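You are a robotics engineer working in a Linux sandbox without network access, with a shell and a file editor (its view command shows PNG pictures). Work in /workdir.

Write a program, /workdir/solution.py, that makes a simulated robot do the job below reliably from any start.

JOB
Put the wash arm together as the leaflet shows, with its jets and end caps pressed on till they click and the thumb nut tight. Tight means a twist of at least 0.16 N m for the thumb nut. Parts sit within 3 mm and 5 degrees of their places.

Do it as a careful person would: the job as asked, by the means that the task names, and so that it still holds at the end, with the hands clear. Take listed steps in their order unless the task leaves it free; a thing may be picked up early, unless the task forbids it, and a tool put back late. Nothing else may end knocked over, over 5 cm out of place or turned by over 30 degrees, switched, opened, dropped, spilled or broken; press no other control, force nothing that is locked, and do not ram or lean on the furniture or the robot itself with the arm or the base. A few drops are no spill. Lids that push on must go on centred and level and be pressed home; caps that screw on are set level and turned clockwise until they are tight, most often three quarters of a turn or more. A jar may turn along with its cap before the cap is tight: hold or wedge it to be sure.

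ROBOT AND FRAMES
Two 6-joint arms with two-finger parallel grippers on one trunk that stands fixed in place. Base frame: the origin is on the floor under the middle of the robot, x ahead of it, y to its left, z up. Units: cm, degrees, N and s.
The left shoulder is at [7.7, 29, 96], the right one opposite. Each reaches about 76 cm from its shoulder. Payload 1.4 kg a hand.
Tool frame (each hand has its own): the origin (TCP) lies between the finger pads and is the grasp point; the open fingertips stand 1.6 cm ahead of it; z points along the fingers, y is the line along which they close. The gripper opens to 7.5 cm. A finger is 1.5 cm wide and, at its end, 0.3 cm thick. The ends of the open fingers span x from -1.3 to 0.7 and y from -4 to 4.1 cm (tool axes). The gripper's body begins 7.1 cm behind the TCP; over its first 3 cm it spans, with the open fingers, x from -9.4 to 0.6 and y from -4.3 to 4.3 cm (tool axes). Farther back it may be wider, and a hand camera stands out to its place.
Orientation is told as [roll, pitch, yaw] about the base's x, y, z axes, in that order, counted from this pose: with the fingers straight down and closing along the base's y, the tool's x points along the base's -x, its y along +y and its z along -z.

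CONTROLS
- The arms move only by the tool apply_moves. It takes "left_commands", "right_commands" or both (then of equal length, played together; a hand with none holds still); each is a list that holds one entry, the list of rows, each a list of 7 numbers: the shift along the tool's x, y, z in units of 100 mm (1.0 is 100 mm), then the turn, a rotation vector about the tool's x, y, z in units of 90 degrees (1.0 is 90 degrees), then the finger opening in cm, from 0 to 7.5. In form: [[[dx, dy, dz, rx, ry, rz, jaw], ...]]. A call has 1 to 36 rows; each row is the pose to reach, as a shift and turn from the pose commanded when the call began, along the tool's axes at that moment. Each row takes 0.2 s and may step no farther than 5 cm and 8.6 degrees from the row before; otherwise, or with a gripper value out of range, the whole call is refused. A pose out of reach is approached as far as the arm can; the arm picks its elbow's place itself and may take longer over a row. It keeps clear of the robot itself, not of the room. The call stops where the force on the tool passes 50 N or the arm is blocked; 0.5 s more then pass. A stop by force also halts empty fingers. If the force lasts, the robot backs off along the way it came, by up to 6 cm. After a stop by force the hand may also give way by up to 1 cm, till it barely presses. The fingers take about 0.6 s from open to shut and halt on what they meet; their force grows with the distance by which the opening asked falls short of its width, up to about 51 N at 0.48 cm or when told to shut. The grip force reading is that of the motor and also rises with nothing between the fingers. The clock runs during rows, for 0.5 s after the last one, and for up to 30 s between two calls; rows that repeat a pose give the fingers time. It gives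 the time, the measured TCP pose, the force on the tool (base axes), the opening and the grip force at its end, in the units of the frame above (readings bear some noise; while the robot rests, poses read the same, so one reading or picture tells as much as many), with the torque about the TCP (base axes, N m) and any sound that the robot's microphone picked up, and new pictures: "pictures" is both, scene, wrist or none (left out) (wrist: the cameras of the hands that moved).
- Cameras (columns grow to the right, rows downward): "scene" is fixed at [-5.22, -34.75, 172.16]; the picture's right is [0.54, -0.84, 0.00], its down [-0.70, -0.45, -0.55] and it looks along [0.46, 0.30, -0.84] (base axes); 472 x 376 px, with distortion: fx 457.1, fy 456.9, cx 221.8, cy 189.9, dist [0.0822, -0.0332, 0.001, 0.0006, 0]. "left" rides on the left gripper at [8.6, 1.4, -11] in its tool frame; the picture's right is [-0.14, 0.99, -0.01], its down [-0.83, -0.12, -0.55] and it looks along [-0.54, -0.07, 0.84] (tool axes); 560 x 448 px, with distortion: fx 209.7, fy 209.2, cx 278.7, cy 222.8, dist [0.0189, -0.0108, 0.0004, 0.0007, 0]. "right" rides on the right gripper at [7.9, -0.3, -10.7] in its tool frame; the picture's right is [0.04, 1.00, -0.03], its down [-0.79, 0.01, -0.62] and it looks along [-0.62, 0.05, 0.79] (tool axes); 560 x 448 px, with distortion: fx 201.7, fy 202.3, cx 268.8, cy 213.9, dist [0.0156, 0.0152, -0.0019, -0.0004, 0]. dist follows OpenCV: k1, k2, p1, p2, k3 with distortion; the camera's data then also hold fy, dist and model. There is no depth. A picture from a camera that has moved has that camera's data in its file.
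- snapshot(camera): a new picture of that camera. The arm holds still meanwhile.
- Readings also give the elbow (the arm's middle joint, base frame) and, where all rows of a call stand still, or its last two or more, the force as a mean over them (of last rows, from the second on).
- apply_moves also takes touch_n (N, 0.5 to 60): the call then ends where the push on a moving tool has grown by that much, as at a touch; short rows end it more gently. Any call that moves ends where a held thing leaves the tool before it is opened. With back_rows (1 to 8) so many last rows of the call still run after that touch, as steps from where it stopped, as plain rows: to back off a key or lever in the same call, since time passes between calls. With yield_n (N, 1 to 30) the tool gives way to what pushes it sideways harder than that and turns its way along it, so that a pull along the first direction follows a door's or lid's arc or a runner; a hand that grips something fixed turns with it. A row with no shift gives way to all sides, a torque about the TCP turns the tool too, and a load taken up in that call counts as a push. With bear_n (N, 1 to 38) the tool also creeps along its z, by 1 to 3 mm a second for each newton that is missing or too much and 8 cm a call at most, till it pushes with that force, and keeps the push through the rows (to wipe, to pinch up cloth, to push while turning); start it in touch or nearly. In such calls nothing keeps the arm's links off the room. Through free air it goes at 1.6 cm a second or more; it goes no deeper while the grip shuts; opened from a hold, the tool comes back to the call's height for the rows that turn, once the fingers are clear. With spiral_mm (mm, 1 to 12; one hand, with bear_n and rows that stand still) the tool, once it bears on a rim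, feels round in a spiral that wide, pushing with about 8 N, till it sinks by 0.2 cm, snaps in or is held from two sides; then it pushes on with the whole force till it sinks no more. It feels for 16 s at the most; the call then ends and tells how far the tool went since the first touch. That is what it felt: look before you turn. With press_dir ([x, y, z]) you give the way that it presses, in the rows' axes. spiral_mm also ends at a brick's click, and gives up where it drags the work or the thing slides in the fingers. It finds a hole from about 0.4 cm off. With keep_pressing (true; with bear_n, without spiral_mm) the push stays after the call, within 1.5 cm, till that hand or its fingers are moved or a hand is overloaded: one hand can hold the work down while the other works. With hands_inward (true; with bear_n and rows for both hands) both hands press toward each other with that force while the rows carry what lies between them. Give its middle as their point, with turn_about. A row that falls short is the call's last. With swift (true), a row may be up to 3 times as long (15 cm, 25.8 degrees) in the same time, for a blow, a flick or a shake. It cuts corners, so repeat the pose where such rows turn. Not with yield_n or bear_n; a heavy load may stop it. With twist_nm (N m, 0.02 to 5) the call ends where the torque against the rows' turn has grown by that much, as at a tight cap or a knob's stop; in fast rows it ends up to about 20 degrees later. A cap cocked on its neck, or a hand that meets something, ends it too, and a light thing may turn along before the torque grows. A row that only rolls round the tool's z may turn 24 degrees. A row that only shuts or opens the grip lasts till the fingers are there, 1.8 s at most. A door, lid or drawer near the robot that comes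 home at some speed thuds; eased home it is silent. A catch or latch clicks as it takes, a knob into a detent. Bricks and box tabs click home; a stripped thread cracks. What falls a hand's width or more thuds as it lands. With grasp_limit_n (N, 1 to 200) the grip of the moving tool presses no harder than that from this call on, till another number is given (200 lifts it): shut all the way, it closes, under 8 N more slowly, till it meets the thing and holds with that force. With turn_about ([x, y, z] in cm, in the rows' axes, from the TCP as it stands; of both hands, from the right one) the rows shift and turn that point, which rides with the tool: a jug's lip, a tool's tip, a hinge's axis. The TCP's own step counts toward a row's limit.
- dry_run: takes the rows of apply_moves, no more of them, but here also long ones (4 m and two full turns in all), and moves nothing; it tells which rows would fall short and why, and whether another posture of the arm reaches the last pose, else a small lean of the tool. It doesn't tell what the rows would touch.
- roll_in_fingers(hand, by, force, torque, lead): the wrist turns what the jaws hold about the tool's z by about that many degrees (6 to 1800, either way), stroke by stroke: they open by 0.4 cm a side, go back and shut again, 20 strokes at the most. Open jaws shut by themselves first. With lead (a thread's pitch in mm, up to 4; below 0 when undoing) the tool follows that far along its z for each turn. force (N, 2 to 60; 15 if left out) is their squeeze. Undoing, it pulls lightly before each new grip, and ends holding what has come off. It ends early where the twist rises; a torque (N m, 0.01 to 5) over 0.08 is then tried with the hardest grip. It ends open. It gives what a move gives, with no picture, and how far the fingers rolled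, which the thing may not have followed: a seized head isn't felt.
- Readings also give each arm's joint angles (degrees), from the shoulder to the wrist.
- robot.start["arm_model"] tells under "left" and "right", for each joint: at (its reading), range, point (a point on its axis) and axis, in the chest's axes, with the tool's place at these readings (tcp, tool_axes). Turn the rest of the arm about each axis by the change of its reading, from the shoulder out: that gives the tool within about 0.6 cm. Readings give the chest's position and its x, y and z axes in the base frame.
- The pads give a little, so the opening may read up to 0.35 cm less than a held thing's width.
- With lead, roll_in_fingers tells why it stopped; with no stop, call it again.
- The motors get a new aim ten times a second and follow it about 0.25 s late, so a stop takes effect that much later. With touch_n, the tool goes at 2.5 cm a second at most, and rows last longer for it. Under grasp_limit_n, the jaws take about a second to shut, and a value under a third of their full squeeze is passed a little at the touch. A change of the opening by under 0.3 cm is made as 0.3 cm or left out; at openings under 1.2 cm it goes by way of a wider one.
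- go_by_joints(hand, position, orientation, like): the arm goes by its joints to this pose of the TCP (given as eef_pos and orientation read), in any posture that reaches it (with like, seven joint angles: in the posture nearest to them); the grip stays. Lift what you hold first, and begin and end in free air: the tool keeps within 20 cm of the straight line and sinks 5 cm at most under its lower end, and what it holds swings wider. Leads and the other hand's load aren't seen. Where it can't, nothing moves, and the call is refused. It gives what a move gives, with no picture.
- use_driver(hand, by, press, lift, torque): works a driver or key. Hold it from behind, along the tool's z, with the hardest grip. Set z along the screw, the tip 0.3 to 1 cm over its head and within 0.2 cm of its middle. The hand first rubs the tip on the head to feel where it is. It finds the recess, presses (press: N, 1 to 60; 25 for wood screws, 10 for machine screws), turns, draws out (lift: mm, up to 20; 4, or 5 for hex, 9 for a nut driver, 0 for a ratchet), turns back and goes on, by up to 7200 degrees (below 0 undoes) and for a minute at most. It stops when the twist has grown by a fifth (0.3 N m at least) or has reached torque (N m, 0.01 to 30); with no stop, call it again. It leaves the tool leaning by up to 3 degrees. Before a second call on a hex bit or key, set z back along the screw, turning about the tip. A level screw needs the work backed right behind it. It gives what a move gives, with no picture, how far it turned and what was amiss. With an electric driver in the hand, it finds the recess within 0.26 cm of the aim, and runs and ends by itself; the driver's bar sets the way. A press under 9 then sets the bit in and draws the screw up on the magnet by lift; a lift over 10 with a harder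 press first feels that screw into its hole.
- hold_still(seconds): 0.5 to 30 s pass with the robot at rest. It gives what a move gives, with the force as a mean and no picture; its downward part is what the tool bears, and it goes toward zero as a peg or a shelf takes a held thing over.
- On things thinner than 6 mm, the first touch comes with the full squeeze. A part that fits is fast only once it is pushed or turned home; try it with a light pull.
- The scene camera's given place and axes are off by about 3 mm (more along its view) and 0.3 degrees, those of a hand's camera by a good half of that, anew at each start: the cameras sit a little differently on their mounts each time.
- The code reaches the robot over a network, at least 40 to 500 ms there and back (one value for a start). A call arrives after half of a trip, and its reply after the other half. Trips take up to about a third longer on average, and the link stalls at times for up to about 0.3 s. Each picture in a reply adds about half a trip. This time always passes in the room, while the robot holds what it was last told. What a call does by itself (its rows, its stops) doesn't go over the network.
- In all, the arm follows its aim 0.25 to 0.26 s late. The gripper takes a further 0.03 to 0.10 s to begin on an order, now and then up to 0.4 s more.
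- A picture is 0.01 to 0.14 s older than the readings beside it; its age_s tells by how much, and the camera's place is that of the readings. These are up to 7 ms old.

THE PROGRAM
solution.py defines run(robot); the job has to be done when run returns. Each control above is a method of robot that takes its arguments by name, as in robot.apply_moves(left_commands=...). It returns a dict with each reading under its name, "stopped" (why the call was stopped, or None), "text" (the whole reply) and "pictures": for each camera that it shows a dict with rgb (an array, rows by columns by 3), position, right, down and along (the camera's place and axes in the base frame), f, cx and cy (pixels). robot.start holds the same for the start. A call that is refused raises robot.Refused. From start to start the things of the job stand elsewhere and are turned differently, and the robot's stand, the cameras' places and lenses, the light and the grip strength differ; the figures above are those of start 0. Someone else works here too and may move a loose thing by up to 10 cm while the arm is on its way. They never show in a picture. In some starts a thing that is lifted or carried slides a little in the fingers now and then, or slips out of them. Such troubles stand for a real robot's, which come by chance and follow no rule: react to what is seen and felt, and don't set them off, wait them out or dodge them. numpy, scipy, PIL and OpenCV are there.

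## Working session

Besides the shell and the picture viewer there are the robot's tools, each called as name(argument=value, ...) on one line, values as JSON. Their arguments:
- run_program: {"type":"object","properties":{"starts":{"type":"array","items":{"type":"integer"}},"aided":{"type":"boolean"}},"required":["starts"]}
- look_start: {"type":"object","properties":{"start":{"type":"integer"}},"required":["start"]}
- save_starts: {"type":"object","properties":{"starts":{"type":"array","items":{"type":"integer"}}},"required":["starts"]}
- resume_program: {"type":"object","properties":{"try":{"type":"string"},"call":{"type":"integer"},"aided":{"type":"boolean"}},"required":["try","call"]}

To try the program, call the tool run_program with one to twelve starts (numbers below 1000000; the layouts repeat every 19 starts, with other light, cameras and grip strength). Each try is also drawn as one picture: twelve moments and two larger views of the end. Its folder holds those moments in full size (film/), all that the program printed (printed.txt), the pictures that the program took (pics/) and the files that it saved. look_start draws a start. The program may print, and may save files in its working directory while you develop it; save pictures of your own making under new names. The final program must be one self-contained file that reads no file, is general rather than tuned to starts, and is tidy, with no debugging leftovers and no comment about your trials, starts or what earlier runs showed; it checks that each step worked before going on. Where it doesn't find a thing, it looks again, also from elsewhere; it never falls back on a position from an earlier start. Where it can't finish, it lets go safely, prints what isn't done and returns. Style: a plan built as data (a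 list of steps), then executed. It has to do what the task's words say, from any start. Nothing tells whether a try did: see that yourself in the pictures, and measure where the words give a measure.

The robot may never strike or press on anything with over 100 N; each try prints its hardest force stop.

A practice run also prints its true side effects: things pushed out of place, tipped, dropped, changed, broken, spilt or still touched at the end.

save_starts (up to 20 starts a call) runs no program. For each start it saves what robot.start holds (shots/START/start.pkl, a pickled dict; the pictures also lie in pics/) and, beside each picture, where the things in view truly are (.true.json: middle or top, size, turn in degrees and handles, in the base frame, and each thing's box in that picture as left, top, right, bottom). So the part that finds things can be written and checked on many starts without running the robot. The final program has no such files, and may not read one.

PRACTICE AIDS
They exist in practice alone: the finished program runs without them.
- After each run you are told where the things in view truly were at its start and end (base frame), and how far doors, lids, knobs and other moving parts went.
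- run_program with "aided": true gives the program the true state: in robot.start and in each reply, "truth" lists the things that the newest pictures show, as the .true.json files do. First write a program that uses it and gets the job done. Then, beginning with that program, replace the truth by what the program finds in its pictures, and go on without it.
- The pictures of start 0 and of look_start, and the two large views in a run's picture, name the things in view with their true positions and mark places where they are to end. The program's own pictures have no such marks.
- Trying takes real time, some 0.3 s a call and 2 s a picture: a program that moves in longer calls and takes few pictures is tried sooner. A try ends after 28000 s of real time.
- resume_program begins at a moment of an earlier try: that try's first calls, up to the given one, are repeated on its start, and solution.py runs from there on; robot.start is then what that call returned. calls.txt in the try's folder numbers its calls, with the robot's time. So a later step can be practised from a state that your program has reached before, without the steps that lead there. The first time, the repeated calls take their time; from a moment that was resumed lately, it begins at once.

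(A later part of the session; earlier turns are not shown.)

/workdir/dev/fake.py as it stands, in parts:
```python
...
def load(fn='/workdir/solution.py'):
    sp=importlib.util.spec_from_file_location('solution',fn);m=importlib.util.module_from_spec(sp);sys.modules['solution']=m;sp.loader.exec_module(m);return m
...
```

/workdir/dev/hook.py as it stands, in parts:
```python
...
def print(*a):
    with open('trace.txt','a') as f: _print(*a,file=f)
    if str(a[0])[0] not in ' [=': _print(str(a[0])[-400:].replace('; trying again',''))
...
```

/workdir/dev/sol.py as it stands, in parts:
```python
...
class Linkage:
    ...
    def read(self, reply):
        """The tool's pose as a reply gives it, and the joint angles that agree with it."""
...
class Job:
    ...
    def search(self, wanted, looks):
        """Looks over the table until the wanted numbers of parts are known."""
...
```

run_program(starts=[1,2,3,4,5,6,8,11], aided=true)

```text
start 1: the program ran to its end; ended at 1437 s after 579 calls; force stops 0; side effects: none; picture: runs/018_start1/film.png
truly, at the start (base frame, cm): wash arm middle [47.3, 18.6, 77.6], turned -74.0 degrees; bearing sleeve middle [29.2, 42.9, 74.9], turned -100.0 degrees; rinse arm middle [41.3, 50.1, 74.8], turned 103.0 degrees; thrust ring middle [59.2, -8.1, 74.5], turned -14.0 degrees; wash jet middle [52.5, -14.8, 74.7], turned -28.0 degrees; wash jet middle [40.8, -15.0, 74.7], turned -163.0 degrees; wash jet middle [45.6, -11.1, 74.7], turned -131.0 degrees; wash jet middle [52.0, -7.0, 74.7], turned 170.0 degrees; wash jet middle [53.9, -12.0, 74.7], turned -163.0 degrees; wash jet middle [57.7, -13.3, 74.7], turned -116.0 degrees; wide jet middle [41.5, -18.0, 74.7], turned 63.0 degrees; wide jet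 middle [39.3, -6.2, 74.7], turned 128.0 degrees; end cap middle [47.5, -8.1, 74.6], turned -150.0 degrees; end cap middle [38.6, 43.6, 74.6], turned -91.0 degrees; thumb nut middle [47.1, 45.4, 74.7], turned 37.0 degrees; rinse arm tray middle [40.2, 48.2, 74.1], turned -83.0 degrees
truly, at the end (base frame, cm): wash arm middle [47.1, 19.4, 77.6], turned -145.0 degrees; bearing sleeve middle [47.1, 19.4, 76.9], turned 156.0 degrees; rinse arm middle [47.0, 19.4, 78.7], turned 35.0 degrees; thrust ring middle [47.1, 19.4, 79.6], turned -28.0 degrees; wash jet middle [41.4, 15.4, 76.0], turned -20.0 degrees; wash jet middle [50.7, 22.0, 76.0], turned -175.0 degrees; wash jet middle [52.7, 23.4, 76.0], turned -143.0 degrees; wash jet middle [54.7, 24.8, 76.0], turned 177.0 degrees; wash jet middle [43.4, 16.8, 76.0], turned -153.0 degrees; wash jet middle [39.5, 13.9, 76.0], turned -111.0 degrees; wide jet middle [37.5, 12.5, 76.0], turned 46.0 degrees; wide jet middle [56.6, 26.2, 76.0], turned 115.0 degrees; end cap middle [35.2, 10.9, 75.9], turned 135.0 degrees; end cap middle [58.9, 27.8, 75.9], turned -165.0 degrees; thumb nut middle [47.1, 19.4, 81.0], turned 68.0 degrees; rinse arm tray middle [40.2, 48.2, 74.1], turned -83.0 degrees
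wide jet: the wide jet isn't where it was
END calls 579 pics 218 t 1437 real 1992 cpu 62

start 2: the program ran to its end; ended at 3144 s after 1505 calls; force stops 0; side effects: none; picture: runs/018_start2/film.png
truly, at the start (base frame, cm): wash arm middle [50.8, 5.1, 79.2], turned 124.0 degrees; bearing sleeve middle [59.9, 34.8, 76.2], turned 95.0 degrees; rinse arm middle [59.3, 42.9, 76.1], turned 100.0 degrees; thrust ring middle [54.0, -25.9, 75.7], turned 128.0 degrees; wash jet middle [39.1, -18.1, 76.1], turned 53.0 degrees; wash jet middle [49.6, -27.2, 76.1], turned -10.0 degrees; wash jet middle [44.2, -20.1, 76.1], turned -132.0 degrees; wash jet middle [50.9, -17.0, 76.1], turned -40.0 degrees; wash jet middle [50.2, -21.3, 76.1], turned 17.0 degrees; wash jet middle [53.6, -32.1, 76.1], turned 76.0 degrees; wide jet middle [36.5, -21.1, 76.1], turned -154.0 degrees; wide jet middle [37.4, -24.6, 76.1], turned -97.0 degrees; end cap middle [42.7, -15.7, 75.9], turned -27.0 degrees; end cap middle [50.4, 36.8, 75.9], turned 47.0 degrees; thumb nut middle [69.6, 36.0, 76.0], turned 68.0 degrees; jet tray middle [46.5, -22.6, 75.4], turned -100.0 degrees
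truly, at the end (base frame, cm): wash arm middle [47.4, 5.7, 79.2], turned 126.0 degrees; bearing sleeve middle [47.5, 5.7, 78.5], turned 92.0 degrees; rinse arm middle [47.4, 5.7, 80.4], turned 125.0 degrees; thrust ring middle [47.4, 5.7, 81.5], turned 158.0 degrees; wash jet middle [44.6, 9.7, 77.5], turned 78.0 degrees; wash jet middle [41.4, 14.0, 77.5], turned 96.0 degrees; wash jet middle [43.0, 11.8, 77.5], turned -115.0 degrees; wash jet middle [51.8, -0.5, 77.5], turned -25.0 degrees; wash jet middle [50.3, 1.7, 77.5], turned 40.0 degrees; wash jet middle [53.4, -2.6, 77.5], turned 108.0 degrees; wide jet middle [39.9, 16.2, 77.5], turned -58.0 degrees; wide jet middle [54.9, -4.8, 77.5], turned -66.0 degrees; end cap middle [56.7, -7.3, 77.4], turned -7.0 degrees; end cap middle [38.1, 18.7, 77.4], turned 67.0 degrees; thumb nut middle [47.4, 5.7, 83.5], turned 165.0 degrees; jet tray middle [46.5, -22.6, 75.4], turned -100.0 degrees
end cap: the end cap doesn't find its seat
end cap: the end cap doesn't find its seat
thumb nut: the thumb nut doesn't get tight
thumb nut: no thumb nut was found within reach
thumb nut: no thumb nut was found within reach
thumb nut: no thumb nut was found within reach
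thumb nut: no thumb nut was found within reach
thumb nut: no thumb nut was found within reach
Stopped: the thumb nut could not be fitted. Not fitted: thumb nut.
END calls 1505 pics 500 t 3144 real 3539 cpu 125

start 3: the program ran to its end; ended at 2391 s after 1130 calls; force stops 0; side effects: none; picture: runs/018_start3/film.png
truly, at the start (base frame, cm): wash arm middle [47.0, 23.6, 77.6], turned -90.0 degrees; bearing sleeve middle [30.9, 46.3, 74.9], turned -137.0 degrees; rinse arm middle [35.3, 56.4, 74.8], turned 104.0 degrees; thrust ring middle [46.9, -0.3, 74.5], turned 170.0 degrees; wash jet middle [41.8, -1.1, 74.8], turned -156.0 degrees; wash jet middle [42.5, -16.0, 74.8], turned -40.0 degrees; wash jet middle [47.4, -10.4, 74.8], turned -151.0 degrees; wash jet middle [52.0, -1.5, 74.8], turned -131.0 degrees; wash jet middle [51.6, -7.9, 74.8], turned -21.0 degrees; wash jet middle [55.7, -11.6, 74.8], turned -3.0 degrees; wide jet middle [44.1, -7.4, 74.8], turned 54.0 degrees; wide jet middle [60.9, -12.9, 74.8], turned 20.0 degrees; end cap middle [42.0, 49.9, 74.7], turned -90.0 degrees; end cap middle [60.5, -7.3, 74.7], turned 97.0 degrees; thumb nut middle [46.2, 54.5, 74.7], turned -33.0 degrees; jet tray middle [51.2, -7.5, 74.2], turned -83.0 degrees
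truly, at the end (base frame, cm): wash arm middle [48.8, 22.6, 77.6], turned -88.0 degrees; bearing sleeve middle [48.8, 22.7, 76.9], turned -173.0 degrees; rinse arm middle [48.8, 22.6, 78.7], turned 93.0 degrees; thrust ring middle [48.8, 22.6, 79.6], turned -158.0 degrees; wash jet middle [48.6, 27.1, 76.0], turned -115.0 degrees; wash jet middle [48.4, 31.9, 76.0], turned 50.0 degrees; wash jet middle [49.0, 18.2, 76.0], turned -81.0 degrees; wash jet middle [48.5, 29.5, 76.0], turned -95.0 degrees; wash jet middle [49.1, 15.8, 76.0], turned 45.0 degrees; wash jet middle [49.2, 13.4, 76.0], turned 66.0 degrees; wide jet middle [48.3, 34.3, 76.0], turned 108.0 degrees; wide jet middle [49.3, 11.0, 76.0], turned 82.0 degrees; end cap middle [48.2, 37.1, 76.0], turned -120.0 degrees; end cap middle [49.4, 8.2, 76.0], turned 162.0 degrees; thumb nut middle [48.8, 22.6, 81.5], turned 45.0 degrees; rinse arm tray middle [39.3, 53.2, 74.2], turned -61.0 degrees
wash jet: the wash jet isn't where it was
wash jet: the wash jet isn't where it was
thumb nut: the thumb nut doesn't get tight
thumb nut: no thumb nut was found within reach
thumb nut: no thumb nut was found within reach
thumb nut: no thumb nut was found within reach
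thumb nut: no thumb nut was found within reach
thumb nut: no thumb nut was found within reach
Stopped: the thumb nut could not be fitted. Not fitted: thumb nut.
END calls 1130 pics 383 t 2391 real 3156 cpu 102

start 4: the program ran to its end; ended at 103 s after 44 calls; force stops 0; side effects: none; picture: runs/018_start4/film.png
truly, at the start (base frame, cm): wash arm middle [48.5, 20.9, 77.7], turned -99.0 degrees; bearing sleeve middle [44.4, -5.2, 74.7], turned 133.0 degrees; rinse arm middle [46.8, 54.9, 74.6], turned -80.0 degrees; thrust ring middle [46.7, 45.2, 74.2], turned 151.0 degrees; wash jet middle [38.9, -8.0, 74.5], turned 158.0 degrees; wash jet middle [36.3, -18.6, 74.5], turned -89.0 degrees; wash jet middle [42.7, -14.4, 74.5], turned -135.0 degrees; wash jet middle [49.6, -9.2, 74.5], turned -12.0 degrees; wash jet middle [46.5, -12.6, 74.5], turned -12.0 degrees; wash jet middle [48.5, -16.9, 74.5], turned -120.0 degrees; wide jet middle [37.8, -13.0, 74.5], turned 3.0 degrees; wide jet middle [52.8, -17.3, 74.5], turned 169.0 degrees; end cap middle [39.1, 44.4, 74.4], turned 32.0 degrees; end cap middle [55.8, -13.2, 74.4], turned -11.0 degrees; thumb nut middle [56.0, 51.4, 74.4], turned 27.0 degrees; jet tray middle [45.9, -12.7, 73.8], turned -102.0 degrees
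truly, at the end (base frame, cm): wash arm middle [48.5, 20.9, 77.7], turned -99.0 degrees; bearing sleeve middle [44.4, -5.2, 74.7], turned 133.0 degrees; rinse arm middle [46.8, 54.9, 74.6], turned -80.0 degrees; thrust ring middle [46.7, 45.2, 74.2], turned 151.0 degrees; wash jet middle [49.2, 25.8, 76.0], turned -159.0 degrees; wash jet middle [36.3, -18.6, 74.5], turned -89.0 degrees; wash jet middle [42.7, -14.4, 74.5], turned -135.0 degrees; wash jet middle [49.6, -9.2, 74.5], turned -12.0 degrees; wash jet middle [46.5, -12.6, 74.5], turned -12.0 degrees; wash jet middle [48.5, -16.9, 74.5], turned -120.0 degrees; wide jet middle [37.8, -13.0, 74.5], turned 3.0 degrees; wide jet middle [52.8, -17.3, 74.5], turned 169.0 degrees; end cap middle [39.1, 44.4, 74.4], turned 32.0 degrees; end cap middle [55.8, -13.2, 74.4], turned -11.0 degrees; thumb nut middle [56.0, 51.4, 74.4], turned 27.0 degrees; jet tray middle [45.9, -12.7, 73.8], turned -102.0 degrees
wash jet: the left hand fell short
Stopped: the left hand fell short. Not fitted: wash jet, wash jet, wash jet, wash jet, wash jet, wide jet, wide jet, end cap, end cap, bearing sleeve, rinse arm, thrust ring, thumb nut.
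File "solution.py", line 1084, in travel
    self.play([self.nearest(self.overhead(self.tool(), 6))])
    ~~~~~~~~~^^^^^^^^^^^^^^^^^^^^^^^^^^^^^^^^^^^^^^^^^^^^^^^
  File "solution.py", line 1041, in play
    self.note(reply)
    ~~~~~~~~~^^^^^^^
  File "solution.py", line 1019, in note
    raise Halt(reply["stopped"] or f"the {self.side} hand fell short")
<run_path>.Halt: the left hand fell short

END calls 44 pics 20 t 102 real 88 cpu 11

start 5: the program ran to its end; ended at 924 s after 372 calls; force stops 0; side effects: none; picture: runs/018_start5/film.png
truly, at the start (base frame, cm): wash arm middle [50.3, 18.0, 77.9], turned -63.0 degrees; bearing sleeve middle [50.7, -11.4, 74.8], turned -134.0 degrees; rinse arm middle [42.0, 50.4, 74.7], turned -98.0 degrees; thrust ring middle [62.6, -15.0, 74.3], turned 18.0 degrees; wash jet middle [41.7, -11.7, 74.6], turned 106.0 degrees; wash jet middle [42.3, -25.1, 74.6], turned -122.0 degrees; wash jet middle [43.4, -15.8, 74.6], turned 71.0 degrees; wash jet middle [53.8, -12.8, 74.6], turned 112.0 degrees; wash jet middle [54.9, -18.9, 74.6], turned 115.0 degrees; wash jet middle [60.4, -21.7, 74.6], turned 10.0 degrees; wide jet middle [50.2, -15.9, 74.6], turned 161.0 degrees; wide jet middle [55.6, -23.7, 74.6], turned -23.0 degrees; end cap middle [29.9, 45.1, 74.5], turned 81.0 degrees; end cap middle [42.1, 42.8, 74.5], turned -84.0 degrees; thumb nut middle [48.8, 43.1, 74.5], turned -19.0 degrees; rinse arm tray middle [40.6, 47.1, 73.9], turned -97.0 degrees
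truly, at the end (base frame, cm): wash arm middle [49.6, 18.4, 77.9], turned -62.0 degrees; rinse arm middle [42.0, 50.4, 74.7], turned -98.0 degrees; thrust ring middle [62.6, -15.0, 74.3], turned 18.0 degrees; wash jet middle [47.2, 22.9, 76.1], turned 154.0 degrees; wash jet middle [52.1, 13.8, 76.1], turned -31.0 degrees; wash jet middle [45.9, 25.4, 76.1], turned 162.0 degrees; wash jet middle [53.4, 11.3, 76.1], turned 174.0 degrees; wash jet middle [44.6, 27.8, 76.1], turned -157.0 degrees; wash jet middle [54.7, 8.9, 76.1], turned 63.0 degrees; wide jet middle [43.3, 30.3, 76.1], turned -112.0 degrees; wide jet middle [56.0, 6.4, 76.1], turned 34.0 degrees; end cap middle [29.9, 45.1, 74.5], turned 81.0 degrees; end cap middle [41.8, 33.1, 76.0], turned -82.0 degrees; thumb nut middle [48.8, 43.1, 74.5], turned -19.0 degrees; rinse arm tray middle [40.6, 47.1, 73.9], turned -97.0 degrees; jet tray middle [52.6, -17.4, 73.9], turned -91.0 degrees
wash jet: the wash jet isn't where it was
wash jet: the wash jet isn't where it was
end cap: the left hand fell short
Stopped: the left hand fell short. Not fitted: end cap, bearing sleeve, rinse arm, thrust ring, thumb nut.
END calls 372 pics 176 t 924 real 841 cpu 59

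start 6: the program ran to its end; ended at 215 s after 85 calls; force stops 0; side effects: none; picture: runs/018_start6/film.png
truly, at the start (base frame, cm): wash arm middle [46.3, 27.8, 78.2], turned -57.0 degrees; bearing sleeve middle [26.4, 52.3, 75.5], turned 5.0 degrees; rinse arm middle [34.5, 63.1, 75.4], turned 92.0 degrees; thrust ring middle [53.1, -4.3, 75.1], turned 77.0 degrees; wash jet middle [53.4, -9.3, 75.3], turned 53.0 degrees; wash jet middle [38.7, -13.2, 75.3], turned -151.0 degrees; wash jet middle [37.1, -8.3, 75.3], turned 97.0 degrees; wash jet middle [43.6, -5.1, 75.3], turned -20.0 degrees; wash jet middle [48.1, -3.7, 75.3], turned 124.0 degrees; wash jet middle [57.5, -10.1, 75.3], turned 5.0 degrees; wide jet middle [49.6, -0.7, 75.3], turned -146.0 degrees; wide jet middle [38.8, -3.3, 75.3], turned 59.0 degrees; end cap middle [42.5, 0.3, 75.3], turned -111.0 degrees; end cap middle [33.1, 52.3, 75.3], turned 50.0 degrees; thumb nut middle [43.1, 51.8, 75.3], turned 114.0 degrees; rinse arm tray middle [35.9, 57.1, 74.7], turned -91.0 degrees
truly, at the end (base frame, cm): wash arm middle [46.3, 27.8, 78.2], turned -57.0 degrees; bearing sleeve middle [26.4, 52.3, 75.5], turned 5.0 degrees; rinse arm middle [34.5, 63.1, 75.4], turned 92.0 degrees; thrust ring middle [53.1, -4.3, 75.1], turned 77.0 degrees; wash jet middle [53.4, -9.3, 75.3], turned 53.0 degrees; wash jet middle [38.7, -13.2, 75.3], turned -151.0 degrees; wash jet middle [43.8, 31.6, 76.7], turned 165.0 degrees; wash jet middle [42.4, 33.7, 76.7], turned 59.0 degrees; wash jet middle [41.1, 35.7, 76.7], turned -173.0 degrees; wash jet middle [57.5, -10.1, 75.3], turned 5.0 degrees; wide jet middle [49.6, -0.7, 75.3], turned -146.0 degrees; wide jet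 middle [38.8, -3.3, 75.3], turned 59.0 degrees; end cap middle [41.7, -3.9, 75.3], turned -106.0 degrees; end cap middle [33.1, 52.3, 75.3], turned 50.0 degrees; thumb nut middle [43.1, 51.8, 75.3], turned 114.0 degrees; jet tray middle [47.4, -5.9, 74.7], turned -70.0 degrees
wash jet: the left hand fell short
Stopped: the left hand fell short. Not fitted: wash jet, wash jet, wash jet, wide jet, wide jet, end cap, end cap, bearing sleeve, rinse arm, thrust ring, thumb nut.
File "solution.py", line 1084, in travel
    self.play([self.nearest(self.overhead(self.tool(), 6))])
    ~~~~~~~~~^^^^^^^^^^^^^^^^^^^^^^^^^^^^^^^^^^^^^^^^^^^^^^^
  File "solution.py", line 1041, in play
    self.note(reply)
    ~~~~~~~~~^^^^^^^
  File "solution.py", line 1019, in note
    raise Halt(reply["stopped"] or f"the {self.side} hand fell short")
<run_path>.Halt: the left hand fell short

END calls 85 pics 41 t 215 real 203 cpu 19

start 8: the program ran to its end; ended at 2004 s after 763 calls; force stops 0; side effects: none; picture: runs/018_start8/film.png
truly, at the start (base frame, cm): wash arm middle [56.5, 6.1, 78.0], turned -109.0 degrees; bearing sleeve middle [46.4, 34.5, 74.9], turned 31.0 degrees; rinse arm middle [58.2, 40.7, 74.8], turned 87.0 degrees; thrust ring middle [55.9, 31.0, 74.4], turned 71.0 degrees; wash jet middle [43.8, -17.3, 74.8], turned 109.0 degrees; wash jet middle [36.2, -27.1, 74.8], turned 84.0 degrees; wash jet middle [47.5, -29.0, 74.8], turned 23.0 degrees; wash jet middle [52.5, -22.1, 74.8], turned 17.0 degrees; wash jet middle [49.7, -26.6, 74.8], turned -62.0 degrees; wash jet middle [37.2, -21.4, 74.8], turned 133.0 degrees; wide jet middle [52.8, -34.5, 74.8], turned 44.0 degrees; wide jet middle [46.5, -24.6, 74.8], turned 23.0 degrees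; end cap middle [48.3, -18.3, 74.7], turned -159.0 degrees; end cap middle [57.1, -29.3, 74.7], turned -146.0 degrees; thumb nut middle [64.0, 34.0, 74.7], turned -108.0 degrees; jet tray middle [48.2, -25.2, 74.1], turned -111.0 degrees
truly, at the end (base frame, cm): wash arm middle [53.3, 9.8, 78.0], turned 45.0 degrees; bearing sleeve middle [53.3, 9.7, 77.3], turned 151.0 degrees; rinse arm middle [53.3, 9.8, 79.3], turned -133.0 degrees; thrust ring middle [53.3, 9.8, 80.4], turned -164.0 degrees; wash jet middle [49.7, 6.2, 76.3], turned -59.0 degrees; wash jet middle [47.8, 4.3, 76.3], turned -69.0 degrees; wash jet middle [60.8, 17.2, 76.3], turned 175.0 degrees; wash jet middle [56.9, 13.4, 76.3], turned 178.0 degrees; wash jet middle [58.8, 15.3, 76.3], turned 116.0 degrees; wash jet middle [45.8, 2.4, 76.3], turned -28.0 degrees; wide jet middle [43.9, 0.4, 76.3], turned -106.0 degrees; wide jet middle [62.7, 19.1, 76.3], turned 165.0 degrees; end cap middle [41.6, -1.8, 76.2], turned 32.0 degrees; end cap middle [65.0, 21.4, 76.2], turned 0.0 degrees; thumb nut middle [53.3, 9.8, 81.9], turned -165.0 degrees; jet tray middle [48.2, -25.2, 74.1], turned -111.0 degrees
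END calls 763 pics 249 t 2004 real 2248 cpu 74

start 11: the program ran to its end; ended at 2518 s after 1112 calls; force stops 0; side effects: none; picture: runs/018_start11/film.png
truly, at the start (base frame, cm): wash arm middle [45.5, 5.1, 79.0], turned -108.0 degrees; bearing sleeve middle [55.9, -24.6, 76.2], turned 170.0 degrees; rinse arm middle [41.7, 40.0, 76.1], turned 97.0 degrees; thrust ring middle [44.8, 30.1, 75.8], turned 98.0 degrees; wash jet middle [52.6, -32.1, 76.1], turned -116.0 degrees; wash jet middle [38.9, -35.7, 76.1], turned 160.0 degrees; wash jet middle [43.4, -28.9, 76.1], turned 30.0 degrees; wash jet middle [51.8, -20.1, 76.1], turned -93.0 degrees; wash jet middle [51.3, -27.7, 76.1], turned 124.0 degrees; wash jet middle [38.1, -27.3, 76.1], turned -68.0 degrees; wide jet middle [58.1, -28.7, 76.1], turned 88.0 degrees; wide jet middle [38.1, -20.6, 76.1], turned -5.0 degrees; end cap middle [43.9, -23.5, 76.0], turned 86.0 degrees; end cap middle [33.2, 28.1, 76.0], turned 73.0 degrees; thumb nut middle [49.5, 30.5, 76.0], turned 29.0 degrees; rinse arm tray middle [41.6, 34.3, 75.4], turned -86.0 degrees
truly, at the end (base frame, cm): wash arm middle [46.0, 1.6, 79.0], turned -80.0 degrees; bearing sleeve middle [46.0, 1.6, 78.3], turned -156.0 degrees; rinse arm middle [46.0, 1.6, 80.2], turned 100.0 degrees; thrust ring middle [46.0, 1.6, 81.2], turned 98.0 degrees; wash jet middle [47.7, -8.0, 77.4], turned -95.0 degrees; wash jet middle [45.2, 6.2, 77.4], turned -98.0 degrees; wash jet middle [46.8, -3.0, 77.4], turned 50.0 degrees; wash jet middle [44.8, 8.6, 77.4], turned -5.0 degrees; wash jet middle [47.3, -5.5, 77.4], turned 141.0 degrees; wash jet middle [44.4, 11.1, 77.4], turned 29.0 degrees; wide jet middle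 [48.1, -10.5, 77.4], turned 103.0 degrees; wide jet middle [44.0, 13.6, 77.4], turned 80.0 degrees; end cap middle [48.6, -13.3, 77.3], turned 90.0 degrees; end cap middle [43.5, 16.5, 77.3], turned 91.0 degrees; thumb nut middle [46.0, 1.6, 83.1], turned -25.0 degrees; rinse arm tray middle [41.6, 34.3, 75.4], turned -86.0 degrees
wide jet: the wide jet isn't where it was
thumb nut: the thumb nut doesn't get tight
thumb nut: no thumb nut was found within reach
thumb nut: no thumb nut was found within reach
thumb nut: no thumb nut was found within reach
thumb nut: no thumb nut was found within reach
thumb nut: no thumb nut was found within reach
Stopped: the thumb nut could not be fitted. Not fitted: thumb nut.
END calls 1112 pics 369 t 2518 real 2758 cpu 95
```

```bash
cd /workdir/dev; for s in 4 5 6; do grep -B3 -m1 STOP ../runs/018_start$s/trace.txt | cut -c1-140; done; python3 - <<'EOF'
import pickle
for s in (4,5,6):
    st,L=pickle.load(open(f'/workdir/runs/018_start{s}/log.pkl','rb'))
    for i,(n,k,r) in enumerate(L):
        if 'out of reach' in r['text']:
            print(s,i+1,n,len(k.get('left_commands',[[]])[0]),r['left_eef_pos'],r['left_orientation'],r['left_joint angles'],r['right_eef_pos'] if 'right_eef_pos' in r else '',[l[:260] for l in r['text'].split('\n') if 'out of reach' in l])
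EOF
```

```text
  #20 c40 l leave.rise pad[48.39 25.89  4.5 ] w2.26 wash 8/0 parts 0/0
=== STEP 1 wash jet@7.4 call 40 t 92 scale 1.043
[40 92s] pick L 22 wash jet[ 36.1 -18.5   0.4]
   STOP None call 41
=== STEP 9 end cap@-15.6 call 365 t 912 scale 1.079
[365 912s] pick L 22 end cap[29.9 45.2  0.3]
  #176 c366 l pick.travel pad[29.93 45.17  5.74] w3.87 wash 5/0 parts 4/1 off[0.02 0.02 4.32] 1/0
   STOP None call 367
  #41 c81 l leave.rise pad[40.45 35.44  4.15] w2.12 wash 8/0 parts 2/0
=== STEP 3 wash jet@-4.8 call 81 t 206 scale 0.951
[81 206s] pick L 18 wash jet[ 38.5 -13.3   0.4]
   STOP None call 82
4 41 apply_moves 25 [35.91, -14.85, 81.5] [-2.9, -23.6, -52.9] [55.5, 55.4, 0.0, 61.5, 39.4, 88.2, 2.4] [27.74, -23.89, 96.37] ['left hand out of reach, approached as far as the arm can: row 22 (row 22: the arm would meet the other arm; short by 1.1 cm and 1.0 degrees)']
4 43 apply_moves 9 [35.92, -14.74, 81.77] [-2.5, -23.0, -53.6] [55.6, 55.7, 0.0, 60.3, 41.0, 88.3, 1.8] [27.74, -23.88, 96.37] ['left hand out of reach, approached as far as the arm can: row 2 (row 2: the arm would meet the other arm; short by 0.6 cm and 1.0 degrees)']
4 44 apply_moves 2 [35.91, -14.72, 81.79] [-2.5, -23.0, -53.6] [55.6, 55.6, 0.0, 60.2, 41.1, 88.3, 1.8] [27.74, -23.88, 96.37] ['left hand out of reach, approached as far as the arm can: row 1 (row 1: the arm would meet the other arm; short by 2.5 cm and 0.0 degrees)']
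5 367 apply_moves 14 [29.26, 46.17, 78.25] [1.3, -24.3, 33.0] [-34.2, 11.0, 0.0, 145.1, -0.4, 90.8, -1.1] [27.62, -26.27, 96.25] ["left hand out of reach, approached as far as the arm can: row 5 (row 5: the arm would meet the robot's body; short by 0.6 cm and 2.0 degrees)"]
5 369 apply_moves 9 [29.3, 46.18, 78.26] [1.3, -24.4, 33.0] [-34.1, 11.0, 0.0, 145.1, -0.5, 90.8, -1.1] [27.62, -26.27, 96.25] ["left hand out of reach, approached as far as the arm can: row 1 (row 1: the arm would meet the robot's body; short by 0.4 cm and 1.0 degrees)"]
6 82 apply_moves 21 [39.19, -12.64, 82.12] [0.1, -18.4, -55.4] [52.1, 62.7, 0.0, 45.1, 53.8, 89.1, -3.1] [26.92, -21.29, 97.19] ['left hand out of reach, approached as far as the arm can: row 19 (row 19: the arm would meet the other arm; short by 0.4 cm and 1.0 degrees)']
6 84 apply_moves 9 [38.9, -12.4, 82.03] [-0.1, -17.2, -55.8] [52.1, 63.2, 0.0, 44.2, 55.4, 88.9, -3.5] [26.92, -21.29, 97.19] ['left hand out of reach, approached as far as the arm can: row 2 (row 2: the arm would meet the other arm; short by 0.4 cm and 1.0 degrees)']
6 85 apply_moves 2 [38.83, -12.3, 83.09] [-0.1, -16.8, -55.8] [52.1, 63.3, 0.0, 41.6, 58.3, 88.8, -3.6] [26.92, -21.29, 97.19] ['left hand out of reach, approached as far as the arm can: row 1 (row 1: the arm would meet the other arm; short by 1.2 cm and 0.0 degrees)']
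```

```bash
cd /workdir/dev; cat > n1.py <<'EOF'
import pickle,sys,re
d=sys.argv[1];a,b=map(int,sys.argv[2:4])
st,L=pickle.load(open(f'/workdir/runs/{d}/log.pkl','rb'));c0=int(re.search(r'\[(\d+) \d+s\] tighten',open(f'/workdir/runs/{d}/trace.txt').read())[1]);out=[];s=''
for i,(n,k,r) in enumerate(L):
    if i<c0 or n!='apply_moves': continue
    sd='left' if 'left_commands' in k else 'right';T={t['name']:t for t in r.get('truth',[])} if r['pictures'] else {}
    if 'thumb nut' in T: t=T['thumb nut'];w=T['wash arm'];tr=f"nut {t['centre']} rel {(t['yaw']-w['yaw'])%360:.0f} t{t['tilt']} wash {w['yaw']:.0f}"
    if 'twist_nm' in k: out.append(s);s=f"c{i+1} {tr} | rows {len(k[sd+'_commands'][0])} w{r[sd+'_width']} g{r[sd+'_gripper_force']} h{r[sd+'_orientation'][2]:.0f} l{-r[sd+'_orientation'][1]:.0f} M{r[sd+'_moment'][2]} F{r[sd+'_force'][2]} {(r['stopped'] or '')[8:18]}"
    elif s and k[sd+'_commands'][0][-1][6]==0 and len(k[sd+'_commands'][0])==6: s+=f" {r[sd+'_moment'][2]}"
out.append(s);print(d,len(out));print('\n'.join(out[a:b or None]))
EOF
python3 n1.py 018_start3 1 12; python3 n1.py 018_start11 1 7;  python3 n1.py 018_start1 -6 0; python3 n1.py 018_start8 -9 0
```

```text
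018_start3 31
c456 nut [46.2, 23.7, 81.8] rel 16 t0 wash -90 | rows 36 w2.69 g32.8 h72 l11 M-0.03 F-0.2 in row 4 ( 0.01 0.01 0.04 0.03 0.03 0.06 0.02 0.04 -0.05 -0.01
c475 nut [46.3, 23.7, 81.8] rel 358 t0 wash -90 | rows 36 w2.62 g30.3 h64 l11 M0.0 F-0.5 in row 5 ( 0.01 0.04 0.05 0.03 0.04 0.05 0.06 0.03 0.0 -0.03
c492 nut [46.4, 23.7, 81.7] rel 327 t0 wash -90 | rows 36 w2.62 g32.3 h72 l11 M-0.03 F0.2 in row 4 ( 0.04 0.05 0.06 0.02 0.0 0.04 0.04 0.02 -0.01 -0.06
c511 nut [46.5, 23.6, 81.7] rel 306 t0 wash -89 | rows 36 w2.66 g29.9 h74 l11 M-0.03 F0.4 in row 4 ( 0.07 0.03 0.04 0.01 0.02 0.05 0.09 0.04 -0.01 -0.02
c530 nut [46.6, 23.6, 81.7] rel 284 t0 wash -89 | rows 36 w2.69 g30.9 h73 l11 M-0.05 F0.9 in row 4 ( 0.08 0.04 0.09 0.05 0.09 0.01 0.0 0.07 0.0 0.02
c547 nut [46.6, 23.6, 81.7] rel 264 t0 wash -89 | rows 36 w2.66 g30.6 h72 l11 M-0.01 F-0.3 in row 4 ( 0.01 0.02 0.03 0.01 0.04 0.02 0.05 0.09 -0.02 -0.04
c566 nut [46.7, 23.6, 81.7] rel 244 t0 wash -88 | rows 36 w2.66 g30.9 h73 l11 M-0.02 F0.5 in row 4 ( 0.07 0.02 0.03 0.06 0.02 0.07 0.03 0.06 0.01 -0.05
c585 nut [46.9, 23.5, 81.7] rel 221 t0 wash -88 | rows 36 w2.69 g30.7 h74 l11 M0.0 F0.5 in row 4 ( 0.02 0.02 0.06 0.06 0.03 0.05 0.06 0.07 0.01 0.05
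c602 nut [47.1, 23.4, 81.7] rel 201 t0 wash -88 | rows 36 w2.69 g31.3 h66 l12 M-0.03 F2.3 in row 5 ( 0.05 0.06 0.05 0.04 0.05 0.04 0.07 0.04 0.01 0.0
c621 nut [47.1, 23.4, 81.7] rel 173 t0 wash -88 | rows 36 w2.66 g32.0 h-91 l16 M0.01 F3.9  0.02 -0.02
c628 nut [47.1, 23.4, 81.6] rel 4 t0 wash -88 | rows 36 w2.62 g30.6 h73 l12 M-0.01 F0.9 in row 4 ( 0.04 0.02 0.07 0.05 0.09 0.06 0.09 0.07 -0.02 0.02
018_start11 31
c433 nut [44.7, 4.9, 83.3] rel 103 t0 wash -108 | rows 36 w2.81 g32.7 h38 l14 M-0.03 F0.6 in row 5 ( 0.04 0.03 0.01 0.01 0.04 0.03 0.05 0.05 -0.04 -0.02
c452 nut [44.8, 4.7, 83.3] rel 77 t0 wash -106 | rows 36 w2.79 g32.0 h40 l13 M-0.05 F0.0 in row 4 ( 0.05 0.05 0.04 0.03 0.07 0.0 0.04 0.07 0.0 -0.01
c468 nut [44.7, 4.7, 83.3] rel 54 t0 wash -105 | rows 36 w2.74 g34.8 h40 l14 M-0.06 F0.2 in row 5 ( 0.0 0.06 -0.02 0.04 0.0 0.07 0.02 0.11 0.0 0.03
c486 nut [44.7, 4.6, 83.3] rel 28 t0 wash -104 | rows 36 w2.79 g31.8 h43 l13 M-0.06 F-0.7 in row 4 ( 0.08 0.06 0.05 0.03 0.02 0.08 0.03 0.08 0.02 0.03
c505 nut [44.7, 4.6, 83.3] rel 4 t0 wash -102 | rows 36 w2.81 g31.0 h34 l13 M-0.03 F0.5 in row 6 ( 0.03 0.03 0.04 0.01 0.08 0.08 0.05 0.07 -0.02 -0.01
c524 nut [44.6, 4.6, 83.3] rel 336 t0 wash -102 | rows 36 w2.81 g32.5 h39 l13 M-0.01 F-0.2 in row 5 ( 0.02 0.05 0.05 -0.02 0.05 0.06 0.07 0.02 -0.02 0.02
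018_start1 16
c518 nut [47.0, 18.7, 81.3] rel 265 t0 wash -74 | rows 36 w2.69 g31.8 h-102 l12 M0.04 F4.5  -0.04 -0.02
c526 nut [47.0, 18.7, 81.2] rel 97 t0 wash -74 | rows 36 w2.64 g32.0 h-102 l12 M0.03 F3.7  -0.01 -0.02
c535 nut [47.0, 18.7, 81.2] rel 288 t0 wash -74 | rows 36 w2.69 g31.1 h-103 l12 M0.02 F2.7  0.01 0.03
c543 nut [47.0, 18.7, 81.1] rel 117 t0 wash -74 | rows 36 w2.69 g30.7 h-103 l12 M0.03 F3.5  -0.04 -0.01
c550 nut [47.1, 18.6, 81.1] rel 309 t0 wash -74 | rows 36 w2.64 g32.7 h46 l16 M-0.03 F0.5 in row 7 ( 0.04 -0.01 0.02 0.03 0.0 0.06 0.02 0.06 -0.02 0.03
c568 nut [47.1, 18.6, 81.0] rel 271 t0 wash -74 | rows 36 w2.64 g32.8 h-102 l12 M0.16 F2.1  0.29 0.3 0.36 0.04 0.05
018_start8 25
c634 nut [53.9, 8.1, 82.1] rel 47 t0 wash -108 | rows 28 w3.03 g29.8 h26 l30 M0.02 F0.7 in row 5 ( 0.07 -0.01 0.06 0.07 0.03 0.08 0.08 0.09 0.02 0.01
c652 nut [53.9, 8.0, 82.1] rel 20 t0 wash -108 | rows 28 w3.03 g30.4 h-87 l30 M0.03 F4.5  0.01 0.01
c662 nut [53.9, 8.1, 82.1] rel 249 t0 wash -108 | rows 28 w3.03 g30.0 h-87 l30 M0.0 F4.3  0.06 -0.03
c672 nut [53.7, 8.3, 82.0] rel 121 t0 wash -108 | rows 28 w3.11 g30.0 h-87 l30 M0.04 F4.7  0.04 0.03
c683 nut [53.6, 8.4, 82.0] rel 352 t0 wash -108 | rows 28 w3.07 g30.3 h-87 l30 M0.04 F4.5  0.05 -0.02
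c693 nut [53.5, 8.5, 81.9] rel 222 t0 wash -108 | rows 28 w3.03 g30.5 h19 l29 M-0.05 F-1.0 in row 8 ( 0.05 0.07 0.03 0.0 0.12 0.07 0.07 0.08 -0.05 0.01
c713 nut [53.3, 8.7, 81.9] rel 192 t0 wash -109 | rows 28 w3.03 g30.5 h-86 l31 M0.2 F3.0  0.17 0.22 0.14 0.17 0.21 0.18 0.18 0.19 -0.13 -0.05
c733 nut [53.7, 8.6, 81.9] rel 150 t0 wash 165 | rows 32 w3.03 g27.9 h-57 l29 M-0.17 F3.9 in row 26  0.12 0.18 0.17 0.12 0.12 0.2 0.04 0.04 0.01 0.01
c753 nut [53.5, 8.8, 81.9] rel 151 t0 wash 98 | rows 28 w3.0 g30.5 h-30 l29 M-0.03 F0.3 in row 18  0.3 0.31 0.08 0.1
```

```bash
cd /workdir && wc -l src/*.py dev/*.py && cat build.py
```

```text
   153 src/1_head.py
   126 src/2_filter.py
   244 src/3_view.py
    84 src/4_model.py
   326 src/5_world.py
   209 src/6_arm.py
    53 src/7_plan.py
   455 src/8_job.py
    11 dev/a1.py
    10 dev/a2.py
    28 dev/a3.py
    29 dev/a4.py
    38 dev/a5.py
    23 dev/a6.py
    20 dev/a7.py
    30 dev/a8.py
    25 dev/a9.py
    23 dev/b1.py
    17 dev/b2.py
    17 dev/b3.py
    25 dev/b4.py
    38 dev/c1.py
    29 dev/c2.py
    10 dev/c3.py
    10 dev/c4.py
    26 dev/c5.py
    17 dev/c6.py
    11 dev/d1.py
    25 dev/d2.py
    53 dev/e1.py
    70 dev/e2.py
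     7 dev/e3.py
     8 dev/e4.py
     4 dev/ed.py
    17 dev/fake.py
    12 dev/g.py
    92 dev/hook.py
    89 dev/kin.py
    12 dev/lay.py
    18 dev/leaf2.py
    27 dev/m1.py
    10 dev/n1.py
    21 dev/plot.py
    43 dev/rp.py
    73 dev/sfm.py
  1664 dev/sol.py
    50 dev/vis.py
    15 dev/x_j.py
     2 dev/x_nonut.py
    16 dev/x_nut.py
  4415 total
import glob,sys
s='\n\n'.join(open(f).read().rstrip('\n')+'\n' for f in sorted(glob.glob('/workdir/src/*.py')))
open('/workdir/dev/sol.py','w').write(s)
if 'lib' not in sys.argv:
    if 'dev' in sys.argv: s+='\n\n'+open('/workdir/dev/hook.py').read()+'\n'+'\n'.join(a for a in sys.argv[2:])+'\n'
    open('/workdir/solution.py','w').write(s)
```

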